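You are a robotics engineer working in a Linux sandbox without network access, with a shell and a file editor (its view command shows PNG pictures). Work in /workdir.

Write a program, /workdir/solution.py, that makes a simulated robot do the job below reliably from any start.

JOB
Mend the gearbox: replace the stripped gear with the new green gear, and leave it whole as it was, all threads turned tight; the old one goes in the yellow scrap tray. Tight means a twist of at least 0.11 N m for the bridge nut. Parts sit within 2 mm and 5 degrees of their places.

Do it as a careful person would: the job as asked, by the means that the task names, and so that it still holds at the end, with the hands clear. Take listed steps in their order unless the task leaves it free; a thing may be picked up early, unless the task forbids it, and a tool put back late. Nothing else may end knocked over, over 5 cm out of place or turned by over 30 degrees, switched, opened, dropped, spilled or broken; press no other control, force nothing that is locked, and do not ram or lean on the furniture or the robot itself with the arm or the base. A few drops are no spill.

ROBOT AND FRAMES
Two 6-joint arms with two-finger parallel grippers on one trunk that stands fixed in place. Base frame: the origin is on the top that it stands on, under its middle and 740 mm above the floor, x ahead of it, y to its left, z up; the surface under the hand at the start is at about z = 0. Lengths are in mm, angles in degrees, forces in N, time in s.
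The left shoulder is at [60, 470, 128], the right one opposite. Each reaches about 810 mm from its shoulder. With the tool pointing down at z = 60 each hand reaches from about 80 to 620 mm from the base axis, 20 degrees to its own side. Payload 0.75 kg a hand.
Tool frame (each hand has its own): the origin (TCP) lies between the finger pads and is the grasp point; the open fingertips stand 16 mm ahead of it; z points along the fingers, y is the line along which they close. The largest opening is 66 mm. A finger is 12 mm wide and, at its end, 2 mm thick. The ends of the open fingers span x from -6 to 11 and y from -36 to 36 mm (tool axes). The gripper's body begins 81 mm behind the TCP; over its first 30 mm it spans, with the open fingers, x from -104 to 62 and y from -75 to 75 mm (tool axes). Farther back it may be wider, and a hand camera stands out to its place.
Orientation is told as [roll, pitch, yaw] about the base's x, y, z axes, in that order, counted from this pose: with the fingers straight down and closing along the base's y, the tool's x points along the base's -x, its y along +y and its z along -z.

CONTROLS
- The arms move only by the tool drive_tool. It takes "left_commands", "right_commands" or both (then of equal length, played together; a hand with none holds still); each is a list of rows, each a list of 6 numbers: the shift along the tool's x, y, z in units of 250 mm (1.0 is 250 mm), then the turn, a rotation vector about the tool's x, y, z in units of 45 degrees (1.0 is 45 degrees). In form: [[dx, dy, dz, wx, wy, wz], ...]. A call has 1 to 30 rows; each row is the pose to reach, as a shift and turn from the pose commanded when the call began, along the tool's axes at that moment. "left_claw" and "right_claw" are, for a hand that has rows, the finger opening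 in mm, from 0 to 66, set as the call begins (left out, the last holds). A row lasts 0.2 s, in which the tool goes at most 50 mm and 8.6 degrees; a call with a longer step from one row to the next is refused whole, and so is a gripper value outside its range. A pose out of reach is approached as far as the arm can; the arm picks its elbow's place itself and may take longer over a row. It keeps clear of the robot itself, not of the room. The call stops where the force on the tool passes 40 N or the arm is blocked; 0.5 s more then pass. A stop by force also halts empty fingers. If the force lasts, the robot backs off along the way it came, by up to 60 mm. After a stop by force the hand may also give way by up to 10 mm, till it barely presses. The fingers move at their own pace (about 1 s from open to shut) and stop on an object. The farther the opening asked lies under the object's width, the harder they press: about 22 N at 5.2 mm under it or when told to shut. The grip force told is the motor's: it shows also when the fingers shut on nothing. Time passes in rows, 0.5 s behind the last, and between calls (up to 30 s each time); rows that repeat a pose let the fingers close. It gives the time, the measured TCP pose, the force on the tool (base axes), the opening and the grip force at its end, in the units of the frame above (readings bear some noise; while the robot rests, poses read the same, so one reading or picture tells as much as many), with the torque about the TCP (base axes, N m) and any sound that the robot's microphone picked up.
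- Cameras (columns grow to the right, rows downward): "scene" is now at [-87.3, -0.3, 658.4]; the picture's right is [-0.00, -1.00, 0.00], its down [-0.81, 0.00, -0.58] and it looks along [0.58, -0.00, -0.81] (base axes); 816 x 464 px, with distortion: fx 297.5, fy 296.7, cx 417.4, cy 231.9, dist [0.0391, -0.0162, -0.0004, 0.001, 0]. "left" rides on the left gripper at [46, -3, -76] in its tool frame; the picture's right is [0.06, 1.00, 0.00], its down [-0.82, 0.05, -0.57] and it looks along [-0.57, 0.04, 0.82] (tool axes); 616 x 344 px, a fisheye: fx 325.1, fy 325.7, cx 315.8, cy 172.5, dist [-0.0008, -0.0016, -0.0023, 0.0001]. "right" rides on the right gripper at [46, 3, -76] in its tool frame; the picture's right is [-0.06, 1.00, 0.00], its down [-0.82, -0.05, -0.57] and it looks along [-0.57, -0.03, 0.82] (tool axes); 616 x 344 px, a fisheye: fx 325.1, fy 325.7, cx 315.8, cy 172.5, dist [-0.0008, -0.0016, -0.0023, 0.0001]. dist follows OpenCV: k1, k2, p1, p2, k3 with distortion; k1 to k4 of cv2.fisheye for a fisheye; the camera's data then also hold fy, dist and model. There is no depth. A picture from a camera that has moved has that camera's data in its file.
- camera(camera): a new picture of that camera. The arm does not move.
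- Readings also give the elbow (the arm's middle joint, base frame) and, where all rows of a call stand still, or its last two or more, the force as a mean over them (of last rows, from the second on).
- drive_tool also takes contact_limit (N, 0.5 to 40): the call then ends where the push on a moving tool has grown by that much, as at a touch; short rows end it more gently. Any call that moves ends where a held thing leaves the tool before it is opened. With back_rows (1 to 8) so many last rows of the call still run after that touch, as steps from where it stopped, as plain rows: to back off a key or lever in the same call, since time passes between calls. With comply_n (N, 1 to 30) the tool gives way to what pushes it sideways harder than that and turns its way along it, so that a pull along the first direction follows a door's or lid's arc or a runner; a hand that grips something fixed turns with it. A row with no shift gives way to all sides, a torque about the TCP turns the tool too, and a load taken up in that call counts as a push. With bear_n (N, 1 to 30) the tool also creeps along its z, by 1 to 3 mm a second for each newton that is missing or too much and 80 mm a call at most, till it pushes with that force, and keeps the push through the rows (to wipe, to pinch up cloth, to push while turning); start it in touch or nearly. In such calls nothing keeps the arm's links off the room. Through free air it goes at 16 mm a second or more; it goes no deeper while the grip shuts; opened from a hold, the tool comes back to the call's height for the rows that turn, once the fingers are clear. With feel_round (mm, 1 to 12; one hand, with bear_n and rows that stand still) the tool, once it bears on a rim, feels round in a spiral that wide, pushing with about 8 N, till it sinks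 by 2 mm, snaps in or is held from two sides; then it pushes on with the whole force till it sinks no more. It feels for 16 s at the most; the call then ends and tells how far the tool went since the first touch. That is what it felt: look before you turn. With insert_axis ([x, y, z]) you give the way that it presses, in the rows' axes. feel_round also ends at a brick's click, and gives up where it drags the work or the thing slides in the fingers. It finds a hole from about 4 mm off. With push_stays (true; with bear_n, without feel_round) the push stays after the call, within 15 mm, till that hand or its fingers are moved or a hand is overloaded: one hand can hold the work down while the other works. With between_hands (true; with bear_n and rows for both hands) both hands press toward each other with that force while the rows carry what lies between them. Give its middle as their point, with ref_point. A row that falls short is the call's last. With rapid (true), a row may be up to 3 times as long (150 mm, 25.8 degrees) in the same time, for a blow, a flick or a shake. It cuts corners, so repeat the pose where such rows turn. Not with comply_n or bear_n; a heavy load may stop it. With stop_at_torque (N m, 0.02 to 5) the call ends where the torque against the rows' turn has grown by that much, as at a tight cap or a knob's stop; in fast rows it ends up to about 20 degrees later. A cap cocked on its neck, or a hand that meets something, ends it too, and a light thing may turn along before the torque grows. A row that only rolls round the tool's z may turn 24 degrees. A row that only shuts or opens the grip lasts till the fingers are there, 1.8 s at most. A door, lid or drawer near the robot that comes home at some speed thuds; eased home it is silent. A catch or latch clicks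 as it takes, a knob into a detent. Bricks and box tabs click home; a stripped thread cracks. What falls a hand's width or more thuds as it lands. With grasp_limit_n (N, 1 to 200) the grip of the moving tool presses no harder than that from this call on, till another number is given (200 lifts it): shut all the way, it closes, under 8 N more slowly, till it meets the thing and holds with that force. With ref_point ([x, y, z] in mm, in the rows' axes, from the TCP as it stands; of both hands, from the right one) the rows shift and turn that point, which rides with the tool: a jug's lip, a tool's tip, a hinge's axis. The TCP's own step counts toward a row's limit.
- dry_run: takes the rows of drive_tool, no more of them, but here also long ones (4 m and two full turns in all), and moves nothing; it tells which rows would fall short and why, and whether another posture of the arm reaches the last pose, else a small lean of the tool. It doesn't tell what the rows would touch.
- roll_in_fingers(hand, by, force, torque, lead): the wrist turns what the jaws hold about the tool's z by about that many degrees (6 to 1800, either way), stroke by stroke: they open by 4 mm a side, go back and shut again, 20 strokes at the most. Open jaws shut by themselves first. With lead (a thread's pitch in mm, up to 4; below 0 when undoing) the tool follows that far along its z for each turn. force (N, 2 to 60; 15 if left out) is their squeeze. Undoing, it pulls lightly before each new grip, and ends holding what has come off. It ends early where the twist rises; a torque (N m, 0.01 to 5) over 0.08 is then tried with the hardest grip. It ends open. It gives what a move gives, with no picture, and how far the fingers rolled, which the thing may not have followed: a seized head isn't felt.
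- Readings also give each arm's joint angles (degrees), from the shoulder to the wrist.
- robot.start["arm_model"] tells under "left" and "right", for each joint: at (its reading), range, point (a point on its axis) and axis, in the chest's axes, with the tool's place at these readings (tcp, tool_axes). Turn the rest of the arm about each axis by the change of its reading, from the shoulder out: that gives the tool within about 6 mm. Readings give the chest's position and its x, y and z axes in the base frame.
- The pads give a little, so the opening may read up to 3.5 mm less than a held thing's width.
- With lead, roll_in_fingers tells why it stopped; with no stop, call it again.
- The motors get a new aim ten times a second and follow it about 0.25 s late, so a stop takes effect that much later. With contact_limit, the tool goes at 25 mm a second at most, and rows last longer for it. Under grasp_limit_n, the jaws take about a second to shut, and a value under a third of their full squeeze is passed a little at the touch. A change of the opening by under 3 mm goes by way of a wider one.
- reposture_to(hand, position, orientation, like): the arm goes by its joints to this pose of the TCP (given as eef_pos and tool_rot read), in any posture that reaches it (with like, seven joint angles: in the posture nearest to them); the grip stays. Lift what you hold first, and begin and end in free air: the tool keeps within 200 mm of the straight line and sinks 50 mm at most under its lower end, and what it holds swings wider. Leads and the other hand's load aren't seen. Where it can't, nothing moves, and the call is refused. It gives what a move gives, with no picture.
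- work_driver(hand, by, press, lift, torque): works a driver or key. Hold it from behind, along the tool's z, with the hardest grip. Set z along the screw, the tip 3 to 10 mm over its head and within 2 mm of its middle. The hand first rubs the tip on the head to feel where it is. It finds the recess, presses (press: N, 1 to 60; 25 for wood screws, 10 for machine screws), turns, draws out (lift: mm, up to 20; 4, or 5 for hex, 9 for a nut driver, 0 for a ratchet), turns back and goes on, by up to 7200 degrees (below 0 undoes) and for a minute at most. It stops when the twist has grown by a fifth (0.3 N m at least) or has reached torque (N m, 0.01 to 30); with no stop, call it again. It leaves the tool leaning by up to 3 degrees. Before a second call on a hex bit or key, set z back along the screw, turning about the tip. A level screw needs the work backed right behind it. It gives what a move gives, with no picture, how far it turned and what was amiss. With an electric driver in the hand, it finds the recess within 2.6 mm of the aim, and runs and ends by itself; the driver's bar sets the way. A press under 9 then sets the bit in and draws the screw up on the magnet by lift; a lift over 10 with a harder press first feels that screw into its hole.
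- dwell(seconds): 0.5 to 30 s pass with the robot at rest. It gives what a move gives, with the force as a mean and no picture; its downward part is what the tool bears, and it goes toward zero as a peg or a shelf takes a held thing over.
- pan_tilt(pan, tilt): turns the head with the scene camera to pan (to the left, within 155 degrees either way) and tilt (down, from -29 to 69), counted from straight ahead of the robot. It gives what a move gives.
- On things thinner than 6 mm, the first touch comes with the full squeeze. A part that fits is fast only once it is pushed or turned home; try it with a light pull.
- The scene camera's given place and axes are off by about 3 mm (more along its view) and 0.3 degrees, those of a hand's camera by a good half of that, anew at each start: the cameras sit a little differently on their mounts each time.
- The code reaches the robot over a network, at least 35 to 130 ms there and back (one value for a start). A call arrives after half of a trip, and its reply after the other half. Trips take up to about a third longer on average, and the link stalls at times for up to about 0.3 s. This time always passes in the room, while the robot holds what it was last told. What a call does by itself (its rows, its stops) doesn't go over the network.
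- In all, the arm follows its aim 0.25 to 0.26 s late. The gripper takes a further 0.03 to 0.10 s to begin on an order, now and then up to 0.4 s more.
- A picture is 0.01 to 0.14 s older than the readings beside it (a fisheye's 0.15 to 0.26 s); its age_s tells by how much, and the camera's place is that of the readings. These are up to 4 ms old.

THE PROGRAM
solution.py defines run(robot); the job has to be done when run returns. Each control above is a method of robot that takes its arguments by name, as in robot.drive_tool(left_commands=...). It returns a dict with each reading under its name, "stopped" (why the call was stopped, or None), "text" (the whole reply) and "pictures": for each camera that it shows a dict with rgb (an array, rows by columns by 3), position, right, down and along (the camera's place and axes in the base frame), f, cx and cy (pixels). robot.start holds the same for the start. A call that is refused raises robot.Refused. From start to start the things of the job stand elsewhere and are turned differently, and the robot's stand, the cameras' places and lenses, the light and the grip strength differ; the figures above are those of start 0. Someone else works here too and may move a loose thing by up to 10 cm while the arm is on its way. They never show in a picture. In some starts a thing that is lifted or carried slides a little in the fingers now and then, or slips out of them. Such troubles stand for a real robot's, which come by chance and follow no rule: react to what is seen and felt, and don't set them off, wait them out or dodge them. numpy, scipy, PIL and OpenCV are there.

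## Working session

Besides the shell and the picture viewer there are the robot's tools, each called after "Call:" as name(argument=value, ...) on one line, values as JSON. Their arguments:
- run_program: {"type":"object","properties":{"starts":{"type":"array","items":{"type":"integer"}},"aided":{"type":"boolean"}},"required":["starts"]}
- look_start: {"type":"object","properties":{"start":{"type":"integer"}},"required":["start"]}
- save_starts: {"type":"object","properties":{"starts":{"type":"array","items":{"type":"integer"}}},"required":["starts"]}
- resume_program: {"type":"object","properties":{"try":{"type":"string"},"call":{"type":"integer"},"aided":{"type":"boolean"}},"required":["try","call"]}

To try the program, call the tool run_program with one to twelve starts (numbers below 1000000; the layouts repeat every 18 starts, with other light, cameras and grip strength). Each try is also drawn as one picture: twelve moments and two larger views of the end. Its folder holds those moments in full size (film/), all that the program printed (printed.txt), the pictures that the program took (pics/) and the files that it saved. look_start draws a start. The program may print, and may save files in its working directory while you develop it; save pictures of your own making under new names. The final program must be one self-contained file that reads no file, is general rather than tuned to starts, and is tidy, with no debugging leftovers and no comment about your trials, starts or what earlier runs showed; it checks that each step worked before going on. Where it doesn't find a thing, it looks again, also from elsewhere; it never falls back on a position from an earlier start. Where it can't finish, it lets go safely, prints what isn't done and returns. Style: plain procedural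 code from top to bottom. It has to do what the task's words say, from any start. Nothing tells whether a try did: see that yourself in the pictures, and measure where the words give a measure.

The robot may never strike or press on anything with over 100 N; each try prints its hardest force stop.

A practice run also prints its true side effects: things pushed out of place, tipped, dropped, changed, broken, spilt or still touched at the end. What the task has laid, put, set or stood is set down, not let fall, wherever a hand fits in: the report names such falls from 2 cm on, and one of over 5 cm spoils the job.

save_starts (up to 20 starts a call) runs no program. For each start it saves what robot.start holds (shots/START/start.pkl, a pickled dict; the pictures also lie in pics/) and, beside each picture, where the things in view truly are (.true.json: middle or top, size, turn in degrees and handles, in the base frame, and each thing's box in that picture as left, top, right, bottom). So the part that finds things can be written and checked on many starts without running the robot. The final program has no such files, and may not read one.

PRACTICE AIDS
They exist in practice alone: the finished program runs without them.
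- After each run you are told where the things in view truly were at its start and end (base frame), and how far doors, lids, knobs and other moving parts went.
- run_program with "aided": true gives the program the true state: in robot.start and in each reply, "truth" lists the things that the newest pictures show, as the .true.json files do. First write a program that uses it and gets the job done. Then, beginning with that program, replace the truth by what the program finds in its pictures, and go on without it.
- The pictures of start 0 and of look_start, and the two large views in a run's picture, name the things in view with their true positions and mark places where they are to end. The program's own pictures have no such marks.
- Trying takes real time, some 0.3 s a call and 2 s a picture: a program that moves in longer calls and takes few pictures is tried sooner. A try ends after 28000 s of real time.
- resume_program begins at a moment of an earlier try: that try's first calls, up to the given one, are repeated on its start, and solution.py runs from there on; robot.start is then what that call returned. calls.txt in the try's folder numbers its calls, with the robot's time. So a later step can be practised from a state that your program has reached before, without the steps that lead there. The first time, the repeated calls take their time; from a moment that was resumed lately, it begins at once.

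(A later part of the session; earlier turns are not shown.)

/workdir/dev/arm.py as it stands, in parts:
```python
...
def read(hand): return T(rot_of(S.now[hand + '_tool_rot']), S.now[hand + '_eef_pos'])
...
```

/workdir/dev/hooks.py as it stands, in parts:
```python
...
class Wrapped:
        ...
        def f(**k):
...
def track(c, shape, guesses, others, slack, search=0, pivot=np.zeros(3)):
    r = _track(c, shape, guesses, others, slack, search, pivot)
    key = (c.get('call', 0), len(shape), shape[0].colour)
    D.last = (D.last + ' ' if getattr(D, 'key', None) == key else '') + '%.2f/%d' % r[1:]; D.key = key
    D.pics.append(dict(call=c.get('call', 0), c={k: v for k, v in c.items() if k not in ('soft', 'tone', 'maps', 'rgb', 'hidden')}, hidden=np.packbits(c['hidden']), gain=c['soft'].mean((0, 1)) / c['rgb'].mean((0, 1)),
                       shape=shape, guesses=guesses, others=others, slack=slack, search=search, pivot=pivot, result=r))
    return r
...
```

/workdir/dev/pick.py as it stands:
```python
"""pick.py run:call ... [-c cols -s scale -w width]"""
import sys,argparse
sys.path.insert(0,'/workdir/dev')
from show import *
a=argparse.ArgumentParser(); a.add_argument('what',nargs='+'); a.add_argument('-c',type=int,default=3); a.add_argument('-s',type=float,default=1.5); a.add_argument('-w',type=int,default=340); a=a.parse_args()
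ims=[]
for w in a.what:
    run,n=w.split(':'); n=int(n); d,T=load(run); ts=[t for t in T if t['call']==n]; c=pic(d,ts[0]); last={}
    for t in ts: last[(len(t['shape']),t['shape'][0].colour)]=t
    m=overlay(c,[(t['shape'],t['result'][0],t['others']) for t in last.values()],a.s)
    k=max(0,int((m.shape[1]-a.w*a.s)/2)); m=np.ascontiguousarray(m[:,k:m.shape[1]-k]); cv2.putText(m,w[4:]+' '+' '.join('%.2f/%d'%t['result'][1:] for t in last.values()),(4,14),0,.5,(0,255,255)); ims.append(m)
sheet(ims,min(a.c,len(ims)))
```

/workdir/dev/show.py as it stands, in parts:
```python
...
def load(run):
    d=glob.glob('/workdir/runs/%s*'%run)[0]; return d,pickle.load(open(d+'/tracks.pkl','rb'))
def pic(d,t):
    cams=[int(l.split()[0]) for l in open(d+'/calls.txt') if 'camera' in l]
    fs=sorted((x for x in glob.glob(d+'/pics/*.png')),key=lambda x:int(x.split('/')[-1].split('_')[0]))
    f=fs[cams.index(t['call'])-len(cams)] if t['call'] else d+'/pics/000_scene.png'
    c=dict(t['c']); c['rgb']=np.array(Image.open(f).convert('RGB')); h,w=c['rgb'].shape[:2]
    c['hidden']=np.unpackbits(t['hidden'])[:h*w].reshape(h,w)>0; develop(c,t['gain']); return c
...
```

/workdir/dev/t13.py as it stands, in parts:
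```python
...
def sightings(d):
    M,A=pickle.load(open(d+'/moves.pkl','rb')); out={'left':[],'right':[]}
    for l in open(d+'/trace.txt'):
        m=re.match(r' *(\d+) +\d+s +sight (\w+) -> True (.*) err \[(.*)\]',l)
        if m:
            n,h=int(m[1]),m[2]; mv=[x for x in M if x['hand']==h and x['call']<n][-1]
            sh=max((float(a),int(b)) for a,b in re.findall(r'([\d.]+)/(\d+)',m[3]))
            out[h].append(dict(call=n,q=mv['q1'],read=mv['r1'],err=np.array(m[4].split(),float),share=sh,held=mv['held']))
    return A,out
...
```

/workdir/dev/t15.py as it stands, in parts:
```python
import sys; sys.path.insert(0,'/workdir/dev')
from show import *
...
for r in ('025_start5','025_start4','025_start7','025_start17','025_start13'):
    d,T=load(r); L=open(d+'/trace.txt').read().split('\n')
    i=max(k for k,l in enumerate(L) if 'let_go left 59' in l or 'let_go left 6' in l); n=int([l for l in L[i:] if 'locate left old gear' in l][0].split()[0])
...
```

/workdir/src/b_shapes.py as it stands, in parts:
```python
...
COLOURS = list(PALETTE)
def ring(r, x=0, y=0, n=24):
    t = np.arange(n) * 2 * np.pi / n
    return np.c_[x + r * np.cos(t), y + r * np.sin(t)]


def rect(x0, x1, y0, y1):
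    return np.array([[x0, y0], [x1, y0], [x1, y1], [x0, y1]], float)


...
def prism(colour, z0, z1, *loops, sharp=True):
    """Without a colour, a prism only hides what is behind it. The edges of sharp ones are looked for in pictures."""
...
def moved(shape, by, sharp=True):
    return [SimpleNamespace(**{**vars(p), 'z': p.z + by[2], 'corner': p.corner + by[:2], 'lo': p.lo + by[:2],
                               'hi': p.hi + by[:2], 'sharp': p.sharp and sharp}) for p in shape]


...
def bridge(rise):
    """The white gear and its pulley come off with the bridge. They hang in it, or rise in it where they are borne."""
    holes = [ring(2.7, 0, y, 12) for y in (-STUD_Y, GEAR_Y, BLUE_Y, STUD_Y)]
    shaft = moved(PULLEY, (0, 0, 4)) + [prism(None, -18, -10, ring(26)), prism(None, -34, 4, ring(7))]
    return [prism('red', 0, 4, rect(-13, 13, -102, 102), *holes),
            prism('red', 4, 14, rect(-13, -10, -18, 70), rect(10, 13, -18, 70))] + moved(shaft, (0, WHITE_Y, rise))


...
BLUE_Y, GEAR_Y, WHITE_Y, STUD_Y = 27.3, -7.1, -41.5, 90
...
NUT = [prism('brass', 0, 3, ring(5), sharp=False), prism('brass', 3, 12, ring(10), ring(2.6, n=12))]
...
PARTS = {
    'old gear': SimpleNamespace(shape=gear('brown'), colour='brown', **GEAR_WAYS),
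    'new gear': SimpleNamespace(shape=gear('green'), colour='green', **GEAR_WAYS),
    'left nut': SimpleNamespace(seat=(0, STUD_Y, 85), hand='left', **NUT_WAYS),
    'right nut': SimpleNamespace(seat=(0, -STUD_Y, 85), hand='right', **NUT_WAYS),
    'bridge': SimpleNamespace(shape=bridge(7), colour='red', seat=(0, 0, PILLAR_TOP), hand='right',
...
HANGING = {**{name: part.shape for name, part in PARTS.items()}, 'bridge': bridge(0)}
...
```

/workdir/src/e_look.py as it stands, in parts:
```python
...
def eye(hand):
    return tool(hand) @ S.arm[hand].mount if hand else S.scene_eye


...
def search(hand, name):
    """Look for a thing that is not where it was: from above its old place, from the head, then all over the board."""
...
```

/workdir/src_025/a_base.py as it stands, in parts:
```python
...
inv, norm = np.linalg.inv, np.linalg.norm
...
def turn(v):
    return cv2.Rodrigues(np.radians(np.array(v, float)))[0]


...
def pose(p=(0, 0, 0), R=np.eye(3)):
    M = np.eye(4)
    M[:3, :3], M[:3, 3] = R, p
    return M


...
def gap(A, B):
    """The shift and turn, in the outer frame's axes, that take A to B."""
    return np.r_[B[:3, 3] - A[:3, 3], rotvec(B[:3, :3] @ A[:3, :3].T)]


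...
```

View /workdir/pics/m.png

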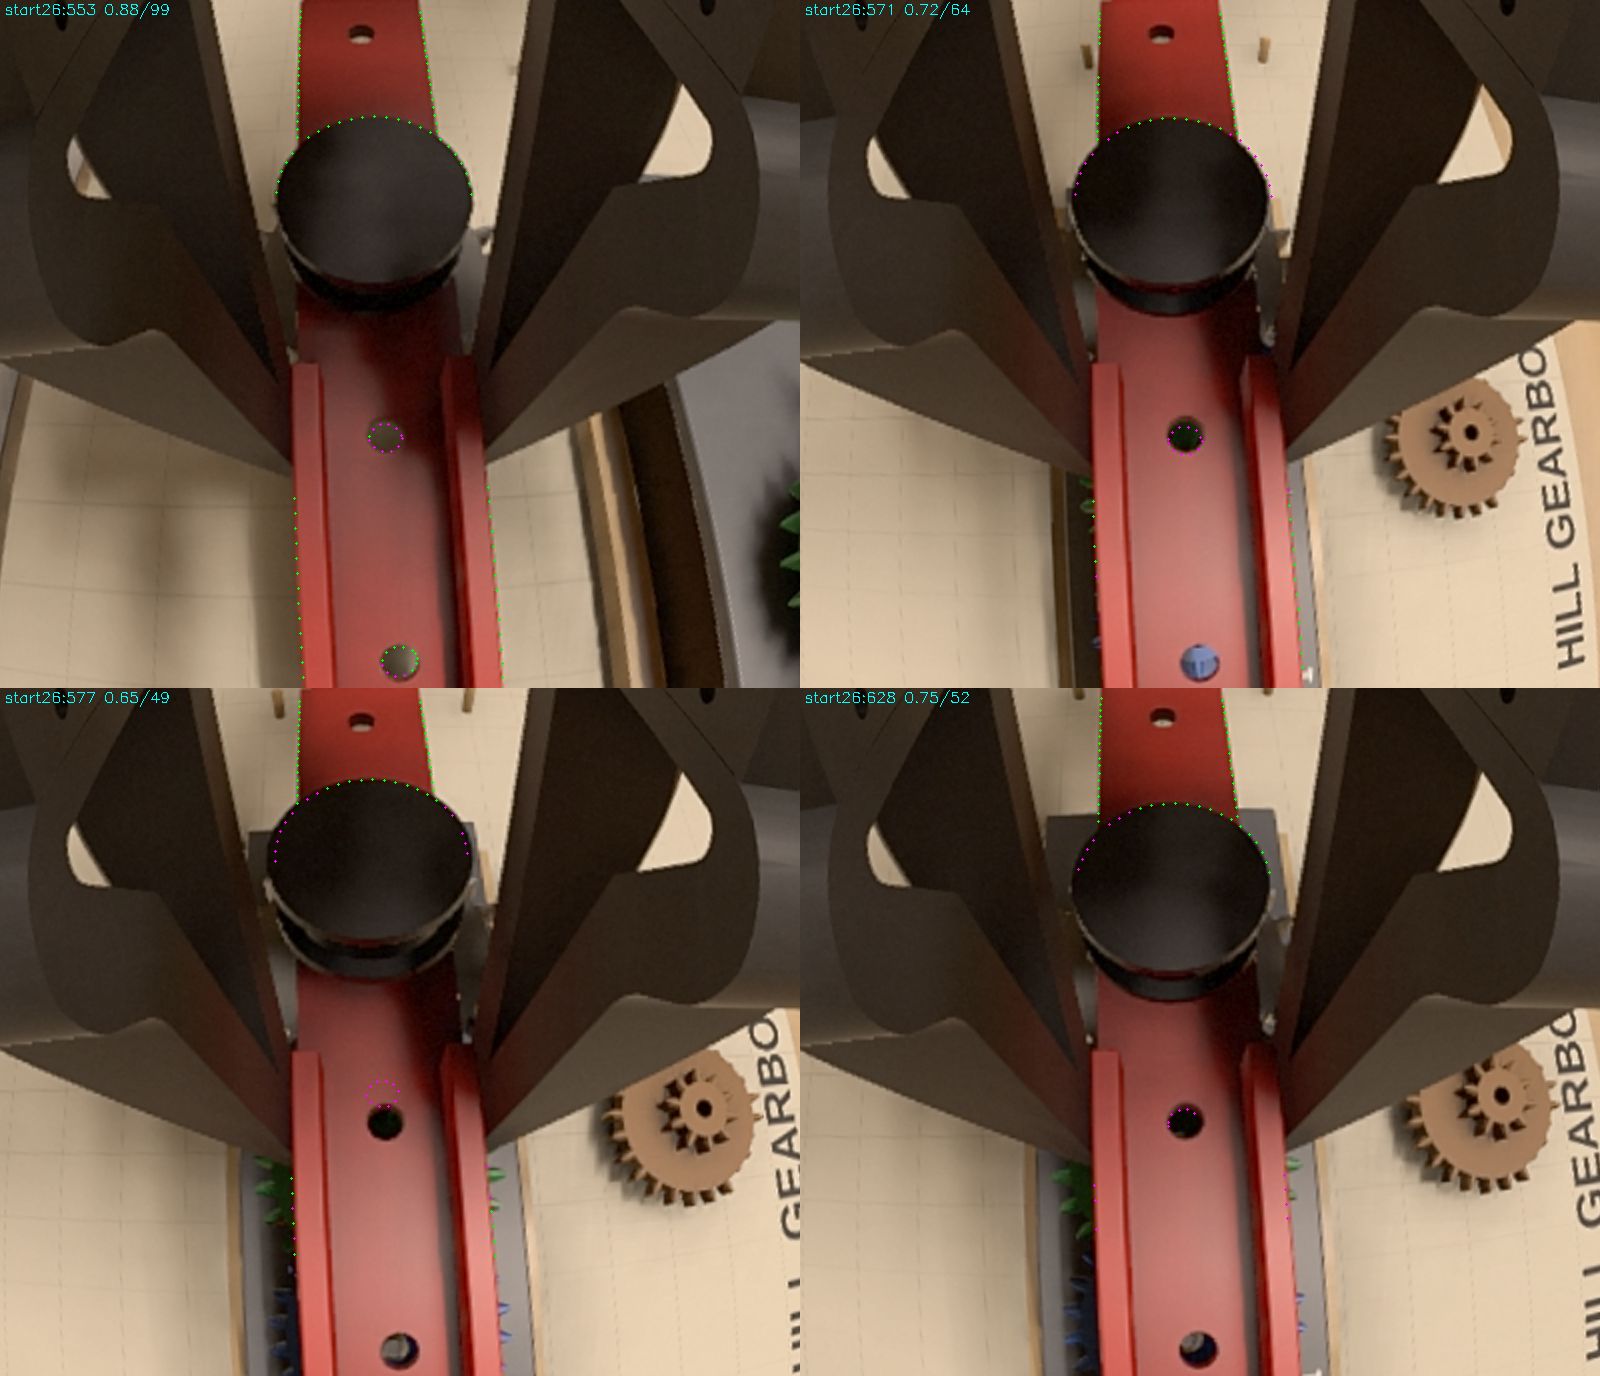

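```bash
cd /workdir; cat > dev/t16.py <<'E'
import sys; sys.path.insert(0,'/workdir/dev')
from show import *
import re
np.set_printoptions(precision=1,suppress=True,linewidth=200)
part=PARTS['bridge']; holes=[ring(2.7,0,y,12) for y in (-STUD_Y,GEAR_Y,BLUE_Y,STUD_Y)]
b=bridge(0); new=b[:2]+[prism('hole',0,.1,*holes,sharp=False)]+moved(b[2:],(0,0,0),False)
both=b[:2]+[prism('hole',0,.1,*holes,sharp=False)]+b[2:]
for r in sys.argv[1:]:
    d,T=load(r); M_,A=pickle.load(open(d+'/moves.pkl','rb')); mount=A['right'].mount
    calls=[int(l.split()[0]) for l in open(d+'/trace.txt') if 'inspect right' in l]
    prev=None
    for t in T:
        if t['call'] in calls and t['shape'][0].colour==COLOURS.index('red') and t['search']==0:
            c=pic(d,t); o=''
            off=lambda M: gap(np.eye(4),inv(mount@M)@inv(part.grasp))
            G=t['guesses'][0]
            for sh in (new,both):
                M,share,count=track(c,sh,[G],t['others'],t['slack'],0,t['pivot']); o+=' | %.2f/%3d %s'%(share,count,off(M))
            print(r[4:],t['call'],'%.2f/%3d'%t['result'][1:],off(t['result'][0]),o)
E
python3 dev/t16.py 026_start26 025_start26 025_start4 025_start7 025_start13
```

```text
start26 303 0.82/ 71 [-0.1 -0.4 -0.5  0.1  0.1  0.3]  | 0.70/ 53 [-0.1  0.3 -0.6  0.1  0.1  0.3] | 0.68/ 68 [-0.1 -0.4 -0.6  0.1  0.1  0.3]
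start26 307 0.80/ 86 [ 0.  -0.4 -0.4  0.3  0.1  0.2]  | 0.78/ 66 [ 0.   0.1 -0.3  0.4  0.1  0.2] | 0.71/ 77 [ 0.  -0.3 -0.3  0.3  0.1  0.2]
start26 553 0.88/ 99 [ 0.2 -1.9 -0.4  0.3 -0.  -0.1]  | 0.85/ 76 [ 0.1 -1.4 -0.5  0.3 -0.1 -0.1] | 0.88/ 99 [ 0.1 -1.9 -0.5  0.4  0.  -0.1]
start26 569 0.74/ 68 [ 0.  -2.4 -0.7  0.1 -0.  -0.1]  | 0.78/ 62 [ 0.  -1.4 -0.6  0.2 -0.  -0.1] | 0.66/ 67 [ 0.  -2.3 -0.7  0.1 -0.  -0.1]
start26 571 0.72/ 64 [ 0.  -2.4 -0.9  0.  -0.  -0.1]  | 0.76/ 59 [ 0.1 -1.7 -0.8  0.  -0.  -0.1] | 0.65/ 64 [ 0.  -2.4 -0.9  0.  -0.  -0.1]
start26 577 0.65/ 49 [-0.   3.  -1.5 -0.1 -0.  -0.1]  | 0.81/ 58 [ 0.  -1.9 -1.3 -0.2 -0.1 -0.1] | 0.62/ 59 [ 0.  -1.9 -1.3 -0.2 -0.1 -0.1]
start26 611 0.80/ 72 [ 0.3 -0.6 -0.1  1.1  0.   0. ]  | 0.66/ 48 [ 0.   3.1 -1.3  0.5 -0.1  0.2] | 0.73/ 75 [ 0.2 -0.6 -0.3  1.   0.   0. ]
start26 616 0.80/ 70 [ 0.3 -0.4  0.6  1.8  0.1 -0. ]  | 0.71/ 55 [ 0.2 -1.   0.1  1.5  0.   0. ] | 0.74/ 75 [ 0.3 -0.5  0.4  1.8  0.1 -0. ]
start26 628 0.75/ 52 [-0.  -1.2  1.3  2.3  0.   0.2]  | 0.78/ 53 [ 0.2 -1.4  0.3  1.7  0.1 -0. ] | 0.70/ 64 [ 0.2 -1.5  0.6  1.8  0.1 -0. ]
start26 278 0.87/ 68 [-0.2 -0.1  0.7  0.9 -0.1  0.6]  | 0.62/ 40 [-0.1  0.5 -0.2  0.4 -0.1  0.5] | 0.68/ 62 [-0.2 -0.1  0.7  0.9 -0.1  0.6]
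start26 282 0.85/ 94 [ 0.1 -0.5 -0.1  0.4 -0.2  0.3]  | 0.74/ 64 [ 0.1 -0.1 -0.1  0.4 -0.1  0.4] | 0.75/ 83 [ 0.1 -0.6 -0.1  0.4 -0.2  0.4]
start26 368 0.79/ 85 [-0.   0.4 -1.3  0.1  0.1  0.3]  | 0.81/ 68 [-0.  -0.1 -1.3  0.   0.   0.2] | 0.78/ 83 [-0.   0.4 -1.2  0.1  0.1  0.2]
start26 372 0.87/ 75 [-0.1  0.1 -1.3  0.   0.2  0.3]  | 0.68/ 51 [-0.1  0.3 -1.6 -0.1  0.1  0.3] | 0.78/ 76 [-0.1  0.1 -1.3  0.   0.2  0.3]
start26 374 0.81/ 68 [ 0.   0.3 -1.   0.3  0.2  0.2]  | 0.78/ 57 [-0.  -0.1 -1.   0.2  0.1  0.2] | 0.83/ 80 [-0.   0.1 -1.2  0.2  0.2  0.2]
start26 384 0.72/ 54 [-0.3  0.4 -0.6  0.4  0.1  0.4]  | 0.78/ 49 [ 0.1 -0.1 -1.   0.2  0.2  0.1] | 0.70/ 62 [ 0.  -0.  -0.9  0.3  0.2  0.2]
start4 224 0.72/ 64 [-0.3  0.3 -0.3  0.4 -0.   0.4]  | 0.55/ 42 [-0.1  0.7 -0.9  0.1  0.1  0.2] | 0.62/ 63 [-0.3  0.4 -0.3  0.5 -0.   0.4]
start4 228 0.82/ 90 [ 0.1  0.3 -0.9 -0.3 -0.1  0. ]  | 0.74/ 64 [ 0.1  0.4 -1.1 -0.2 -0.   0.1] | 0.75/ 83 [ 0.1  0.2 -1.  -0.3 -0.1  0.1]
start4 329 0.65/ 69 [ 0.   1.2  0.   0.2  0.3 -0.1]  | 0.74/ 60 [ 0.  -0.   0.1  0.1  0.3 -0.1] | 0.65/ 69 [ 0.   1.3  0.   0.2  0.3 -0.1]
start4 333 0.87/ 81 [-0.   0.4 -0.4 -0.2  0.3 -0. ]  | 0.76/ 63 [-0.   0.4 -0.3 -0.2  0.3 -0. ] | 0.80/ 86 [-0.   0.4 -0.4 -0.2  0.3 -0. ]
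start4 335 0.83/ 72 [ 0.1  0.5 -0.1  0.   0.4 -0.1]  | 0.81/ 62 [-0.   0.1 -0.3 -0.2  0.3 -0. ] | 0.85/ 86 [ 0.   0.2 -0.5 -0.1  0.4 -0. ]
start4 343 0.82/ 62 [ 0.3  1.  -0.3 -0.1  0.5 -0.2]  | 0.84/ 58 [ 0.2  0.1  0.   0.1  0.4 -0.1] | 0.75/ 68 [ 0.3  0.5 -1.2 -0.6  0.4 -0.3]
start7 244 0.77/ 69 [-0.2 -0.4  1.4  0.6 -0.1  0. ]  | 0.68/ 42 [-0.   0.   0.6  0.2 -0.  -0.1] | 0.67/ 65 [-0.2 -0.4  1.3  0.6 -0.1 -0. ]
start7 248 0.88/ 92 [ 0.1 -0.4  1.1  0.4 -0.1 -0.2]  | 0.80/ 66 [ 0.1 -0.   0.8  0.3 -0.1 -0.2] | 0.80/ 83 [ 0.1 -0.6  0.9  0.4 -0.1 -0.2]
start7 334 0.89/101 [-0.  -2.   0.7  0.3  0.  -0.2]  | 0.90/ 82 [-0.  -1.9  0.7  0.2 -0.  -0.2] | 0.83/ 95 [-0.  -1.9  0.7  0.3 -0.  -0.2]
start7 338 0.72/ 72 [ 0.3 -2.1  1.   0.5  0.  -0.4]  | 0.79/ 64 [-0.1 -1.7  0.5  0.1 -0.1 -0.2] | 0.75/ 78 [ 0.1 -2.   1.1  0.5 -0.  -0.3]
start7 343 0.82/ 84 [ 0.1 -1.9  1.3  0.6  0.  -0.3]  | 0.83/ 70 [ 0.  -1.8  1.   0.4 -0.  -0.3] | 0.82/ 88 [ 0.1 -1.9  1.3  0.6  0.  -0.3]
start7 352 0.84/ 77 [-0.2 -1.7  0.8  0.2 -0.1 -0.1]  | 0.84/ 65 [ 0.1 -1.9  1.2  0.5 -0.  -0.3] | 0.84/ 81 [-0.  -1.7  0.8  0.3 -0.1 -0.2]
start13 237 0.77/ 67 [-0.1 -0.3 -0.4 -0.1  0.1  0.4]  | 0.65/ 43 [-0.1  0.4 -0.6 -0.3  0.2  0.3] | 0.65/ 61 [-0.1 -0.3 -0.4 -0.1  0.1  0.4]
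start13 241 0.79/ 88 [-0.  -0.3 -0.3  0.   0.1  0.3]  | 0.80/ 69 [-0.   0.2 -0.3  0.1  0.2  0.3] | 0.76/ 84 [-0.  -0.2 -0.3  0.   0.1  0.3]
start13 330 0.81/ 87 [ 0.1 -1.  -0.7  0.4  0.1  0.4]  | 0.77/ 62 [ 0.1 -0.6 -0.8  0.4  0.1  0.4] | 0.78/ 84 [ 0.  -1.  -0.7  0.5  0.1  0.4]
start13 334 0.71/ 66 [-0.2 -1.  -0.1  0.8 -0.   0.5]  | 0.69/ 54 [ 0.2 -0.5 -0.8  0.3  0.1  0.3] | 0.63/ 67 [-0.2 -0.9  0.1  0.9 -0.   0.5]
start13 337 0.79/ 72 [ 0.  -1.3 -0.8  0.3 -0.   0.4]  | 0.75/ 59 [ 0.2 -0.6 -0.   0.7 -0.   0.3] | 0.69/ 72 [ 0.1 -1.2 -0.7  0.4 -0.   0.4]
start13 347 0.83/ 69 [-0.  -0.7 -1.1  0.1 -0.1  0.4]  | 0.89/ 66 [ 0.  -0.9 -1.1  0.1 -0.1  0.4] | 0.91/ 88 [-0.  -0.8 -1.3  0.  -0.1  0.4]
```

```bash
cd /workdir; python3 - <<'E'
def sub(f,a,b):
    s=open(f).read(); assert s.count(a)==1,(f,a,s.count(a)); open(f,'w').write(s.replace(a,b))
sub('src/b_shapes.py','''            prism('red', 4, 14, rect(-13, -10, -18, 70), rect(10, 13, -18, 70))] + moved(shaft, (0, WHITE_Y, rise))''',
'''            prism('red', 4, 14, rect(-13, -10, -18, 70), rect(10, 13, -18, 70)),
            prism('hole', 0, .1, *holes, sharp=False)] + moved(shaft, (0, WHITE_Y, rise))''')
E
cat > dev/t17.py <<'E'
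import sys; sys.path.insert(0,'/workdir/dev')
from show import *
import collections,time
np.set_printoptions(precision=1,suppress=True,linewidth=200)
res=collections.defaultdict(list); rng=np.random.default_rng(0)
for r in sys.argv[1:]:
    d,T=load(r)
    calls=[int(l.split()[0]) for l in open(d+'/trace.txt') if ' inspect ' in l]
    for t in T:
        if t['call'] in calls and t['search']==0 and t['slack'][0]==1.5 and rng.random()<.5:
            col=COLOURS[t['shape'][0].colour]; name={'red':'bridge','green':'new gear','brown':'old gear','brass':'left nut'}[col]; sh=HANGING[name]
            c=pic(d,t); ref=track(c,sh,[t['guesses'][0]],t['others'],t['slack'],0,t['pivot'])[0]
            # slide along the pads: tool x or z, and a turn about the closing axis
            G=PARTS[name].grasp; m=5 if col=='brass' else 8
            for k in range(2):
                e=pose([rng.uniform(-m,m)*(k==0),0,rng.uniform(-m,m)*(k==1)],turn([0,rng.uniform(-4,4),0]))
                g=ref@G@e@inv(G); f=lambda s,gs=[g]: track(c,sh,gs,t['others'],t['slack'],s,t['pivot'])
                err=lambda M: norm((inv(ref)@M)[:3,3])
                a,b=f(0),f(25); old=a if a[1]>.45 and a[2]>12 else b; best=max(a,b,key=lambda x:x[2]); again=f(0,[best[0]])
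                many=max([a,b]+[f(0,[g@G@pose(v)@inv(G)]) for v in ((5,0,0),(-5,0,0),(0,0,5),(0,0,-5))],key=lambda x:x[2]); m2=f(0,[many[0]])
                res[name[-4:]].append([err(x[0]) for x in (old,best,again,many,m2)])
for k,v in res.items(): v=np.array(v); print(k,len(v),'median',np.median(v,0),'>1.5:',(v>1.5).mean(0).round(2)*100,'>3:',(v>3).mean(0).round(2)*100)
E
time python3 dev/t17.py 026_start26 025_start4 025_start7 025_start13
```

```text
 nut 32 median [0.6 0.6 0.5 0.5 0.5] >1.5: [22. 22. 16. 12.  9.] >3: [6. 6. 3. 9. 9.]
gear 36 median [0.3 0.3 0.1 0.3 0.1] >1.5: [0. 0. 0. 0. 0.] >3: [0. 0. 0. 0. 0.]
idge 32 median [0.9 0.9 0.3 0.4 0.2] >1.5: [31. 28. 16.  6.  3.] >3: [9. 9. 9. 6. 3.]
real	0m37.216s
user	0m37.155s
sys	0m0.068s
```

```bash
cd /workdir; python3 - <<'E'
s=open('dev/t17.py').read()
s=s.replace("for k in range(2):","for k in range(3):")
s=s.replace("turn([0,rng.uniform(-4,4),0]))","turn([0,rng.uniform(-4,4)*(k<2)*(col!='brass'),0]))")
s=s.replace("m2=f(0,[many[0]])","m2=f(0,[many[0]]); m3=a if a[2]>.85*many[2] else m2; m4=f(0,[(a if a[2]>.9*many[2] else many)[0]])")
s=s.replace("(old,best,again,many,m2)","(old,many,m2,m3,m4)").replace("res[name[-4:]]","res[name[-4:]+str(k)]").replace("res.items()","sorted(res.items())").replace("<.5:","<.8:")
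open('dev/t17.py','w').write(s)
E
time python3 dev/t17.py 026_start26 025_start4 025_start7 025_start13 025_start17
```

```text
 nut0 35 median [0.4 0.4 0.4 0.4 0.4] >1.5: [0. 3. 9. 3. 9.] >3: [0. 0. 0. 0. 0.]
 nut1 35 median [1.  0.9 0.4 0.9 0.4] >1.5: [29. 17. 11. 20. 11.] >3: [9. 0. 0. 0. 0.]
 nut2 35 median [0.3 0.3 0.4 0.3 0.4] >1.5: [0. 9. 6. 3. 3.] >3: [0. 3. 3. 3. 3.]
gear0 30 median [0.2 0.2 0.1 0.1 0.1] >1.5: [0. 0. 0. 0. 0.] >3: [0. 0. 0. 0. 0.]
gear1 30 median [0.4 0.3 0.1 0.3 0.1] >1.5: [7. 0. 0. 3. 3.] >3: [0. 0. 0. 0. 0.]
gear2 30 median [0.1 0.1 0.1 0.1 0.1] >1.5: [0. 0. 0. 0. 0.] >3: [0. 0. 0. 0. 0.]
idge0 28 median [0.6 0.4 0.2 0.5 0.2] >1.5: [36. 14.  7. 25. 14.] >3: [7. 0. 0. 0. 0.]
idge1 28 median [1.6 0.4 0.2 0.4 0.2] >1.5: [50. 18. 14. 29. 18.] >3: [39. 11.  4. 18.  4.]
idge2 28 median [0.1 0.5 0.2 0.1 0.2] >1.5: [ 0. 14. 11.  0.  0.] >3: [0. 0. 0. 0. 0.]
real	2m3.359s
user	2m2.830s
sys	0m0.090s
```

```bash
cd /workdir; cat > dev/t18.py <<'E'
import sys; sys.path.insert(0,'/workdir/dev')
from show import *
np.set_printoptions(precision=1,suppress=True,linewidth=200)
n=0
for r in sys.argv[1:]:
    d,T=load(r)
    calls=[int(l.split()[0]) for l in open(d+'/trace.txt') if ' inspect ' in l]
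    for t in T:
        if t['call'] in calls and t['search']==0 and t['slack'][0]==1.5 and COLOURS[t['shape'][0].colour]=='brass':
            sh=NUT; c=pic(d,t); g=t['guesses'][0]; G=PARTS['left nut'].grasp; n+=1
            f=lambda s,gs=[g]: track(c,sh,gs,t['others'],t['slack'],s,t['pivot'])
            fs=[f(0),f(25)]+[f(0,[g@G@pose(v)@inv(G)]) for v in ((5,0,0),(-5,0,0),(0,0,5),(0,0,-5))]
            best=max(fs,key=lambda x:x[2]); m=f(0,[(fs[0] if fs[0][2]>.9*best[2] else best)[0]])
            e=(inv(fs[0][0])@m[0])[:3,3]
            if norm(e)>1: print(r,t['call'],e,['%.2f/%d'%x[1:] for x in fs+[m]])
print(n)
E
python3 dev/t18.py 026_start26 025_start4 025_start7 025_start13 025_start17 025_start5 025_start14
```

```text
025_start7 534 [ 0.2 -1.9  2.8] ['0.38/11', '0.39/11', '0.07/2', '0.46/13', '0.36/10', '0.85/23', '0.89/24']
025_start5 577 [ 0.4 -2.2  3.1] ['0.56/14', '0.56/14', '0.00/0', '0.03/1', '0.52/14', '0.67/16', '0.67/16']
025_start14 494 [-0.5 -2.1  3.6] ['0.41/11', '0.41/11', '0.38/10', '0.21/6', '0.20/6', '0.48/13', '0.46/12']
60
```

```bash
cd /workdir; python3 dev/pick.py 025_start7:534 025_start5:577 025_start14:494 026_start26:920 026_start26:699 026_start26:702 -c 3 -s 2.4 -w 220; grep -E "inspect left" runs/025_start7/trace.txt | awk '$1>500 && $1<560'
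```

```text
 515  712s   inspect left -> True 1.00/30 off [ 0.1 -2.   0.7 -0.4  0.  -0.1]
 530  730s  inspect left -> False 0.46/12 0.35/9 off [ 0.1 -2.   0.7 -0.4  0.  -0.1]
 534  734s  inspect left -> False 0.38/11 0.39/11 off [ 0.1 -2.   0.7 -0.4  0.  -0.1]
```

View /workdir/pics/m.png

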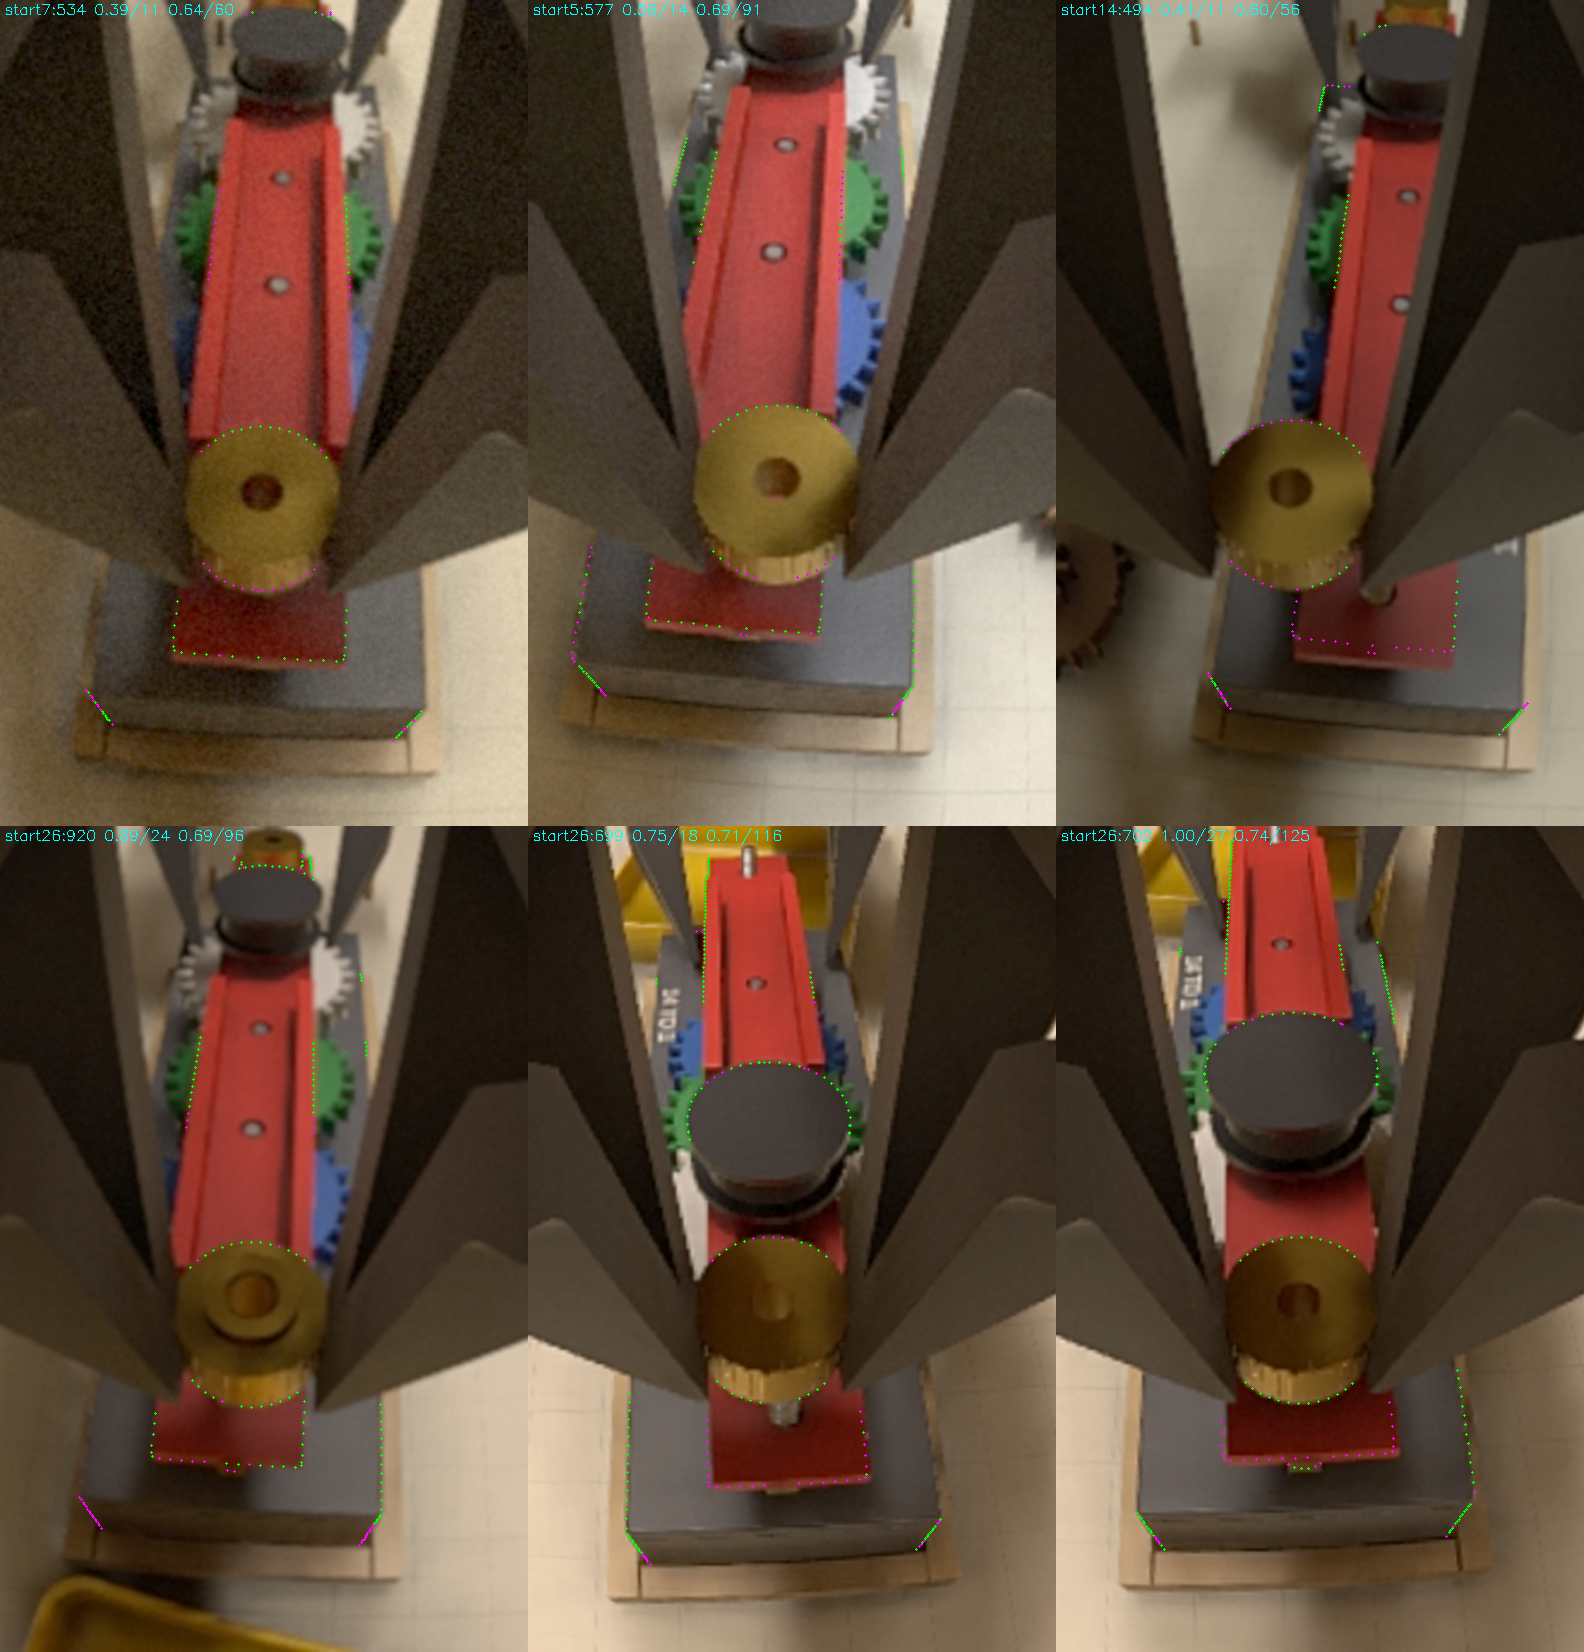

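```bash
cd /workdir; for r in runs/02[3456]_*; do grep -H " inspect " $r/trace.txt | python3 -c "
import sys,re,numpy as np
prev=None
for l in sys.stdin:
    v=np.array(re.search(r'off \[(.*)\]',l)[1].split(),float); n=int(l.split(':')[1].split()[0]); h=l.split('inspect')[1].split()[0]
    if prev is not None and h==prev[2] and n-prev[1]<22 and np.abs(v-prev[0])[:3].max()>2.2: print(l.split('/')[1],prev[1],prev[0],'->',n,v,l.split('->')[1].split('off')[0])
    prev=(v,n,h)
"; done; grep -E "inspect right|TRUE.*green" runs/024_start15/trace.txt | awk '$1>280 && $1<350' | cut -c1-200
```

```text
024_start0 256 [ 0.  -1.2 -0.5  0.7  0.1 -0.4] -> 260 [ 0.  -1.1  4.6  0.9  0.  -0.2]  True 0.73/164 
024_start0 260 [ 0.  -1.1  4.6  0.9  0.  -0.2] -> 281 [0.  0.2 0.2 0.6 0.2 0.2]  True 0.86/184 
024_start15 246 [  0.8   0.3   1.3   0.   -0.3 114.1] -> 266 [-0.1 -1.4 -3.4 -0.9  0.1 -0.1]  True 0.79/68 
024_start15 319 [-0.1 -0.5 -2.5 -0.8  0.2 -0.2] -> 325 [ 0.  -0.1  2.6  0.3  0.2 -0.4]  True 0.71/104 
024_start16 212 [  3.4   0.3   0.2  -0.3  -0.5 103. ] -> 229 [ 0.9 -1.1 -1.1 -0.7  0.1 -0.5]  True 0.77/61 
024_start16 257 [ 0.2 -2.2 -0.3  0.8  0.   0.3] -> 278 [ 0.3  0.2  0.8 -0.1 -0.1  0.1]  True 0.68/145 
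026_start26 571 [ 0.  -2.4 -0.9  0.  -0.  -0.1] -> 577 [-0.   3.  -1.5 -0.1 -0.  -0.1]  True 0.65/49 
 293  425s   inspect right -> True 0.61/89 off [ 0.   0.2 -0.3  1.3 -0.2 -0.2]
 297  428s   inspect right -> True 0.74/154 off [ 0.1  0.4  0.1  1.5 -0.3 -0.2]
 319  459s   TRUE green gear [-83, 46, 51] y-121 t0
 319  459s   inspect right -> True 0.59/122 off [-0.1 -0.5 -2.5 -0.8  0.2 -0.2]
 325  476s  TRUE green gear [-3, -6, 110] y-75 t2
 325  476s  inspect right -> True 0.71/104 off [ 0.  -0.1  2.6  0.3  0.2 -0.4]
 328  478s  TRUE green gear [-2, -8, 99] y-76 t2
 328  478s  inspect right -> True 0.75/116 off [ 0.1 -0.3  4.6  0.9  0.1 -0.2]
 342  499s  TRUE green gear [0, -7, 66] y-76 t0
```

```bash
cd /workdir; cat > dev/t17.py <<'E'
import sys; sys.path.insert(0,'/workdir/dev')
from show import *
import collections,time
np.set_printoptions(precision=1,suppress=True,linewidth=200)
res=collections.defaultdict(list); rng=np.random.default_rng(0)
for r in sys.argv[1:]:
    d,T=load(r)
    calls=[int(l.split()[0]) for l in open(d+'/trace.txt') if ' inspect ' in l]
    for t in T:
        if t['call'] in calls and t['search']==0 and t['slack'][0]==1.5 and rng.random()<.8:
            col=COLOURS[t['shape'][0].colour]; name={'red':'bridge','green':'new gear','brown':'old gear','brass':'left nut'}[col]; sh=HANGING[name]
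            c=pic(d,t); ref=track(c,sh,[t['guesses'][0]],t['others'],t['slack'],0,t['pivot'])[0]
            S2=(1.5,1.5,5)+tuple(t['slack'][3:])
            for k in range(2):
                g=ref@pose([0,0,rng.uniform(2,8)*k]); f=lambda s,g,sl: track(c,sh,[g],t['others'],sl,s,t['pivot'])
                err=lambda M: norm((inv(ref)@M)[:3,3]*[1,1,.5]); out=[]
                for sl in (t['slack'],S2):
                    a=f(0,g,sl)
                    if not (a[1]>.45 and a[2]>12): a=f(25,g,sl)
                    if not (a[1]>.45 and a[2]>12): a=(g,0,0)
                    out.append(a)
                fs=[f(0,g@pose([0,0,-z]),S2) for z in (0,4,8)]
                for bonus in (1.1,1.3):
                    b=max(zip(fs,(bonus,1,1)),key=lambda x:x[0][2]*x[1])[0]
                    out.append(b if b[1]>.45 and b[2]>12 else (g,0,0))
                res[name[-4:]+str(k)].append([err(x[0]) for x in out])
for k,v in sorted(res.items()): v=np.array(v); print(k,len(v),'median',np.median(v,0),'>1:',(v>1).mean(0).round(2)*100,'>2:',(v>2).mean(0).round(2)*100)
E
time python3 dev/t17.py 026_start26 025_start4 025_start7 025_start13 025_start17 025_start14 025_start5
```

```text
 nut0 47 median [0.1 0.1 0.1 0.1] >1: [0. 0. 0. 0.] >2: [0. 0. 0. 0.]
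 nut1 47 median [1.5 0.5 0.3 0.4] >1: [72. 28. 11. 17.] >2: [40.  2.  2.  2.]
gear0 33 median [0. 0. 0. 0.] >1: [0. 0. 0. 0.] >2: [0. 0. 0. 0.]
gear1 33 median [0.2 0.1 0.1 0.1] >1: [9. 3. 0. 3.] >2: [9. 3. 0. 3.]
idge0 34 median [0.1 0.1 0.1 0.1] >1: [0. 0. 0. 0.] >2: [0. 0. 0. 0.]
idge1 34 median [1.2 0.3 0.2 0.3] >1: [56. 15.  6.  9.] >2: [32.  3.  0.  0.]
real	0m50.653s
user	0m50.622s
sys	0m0.080s
```

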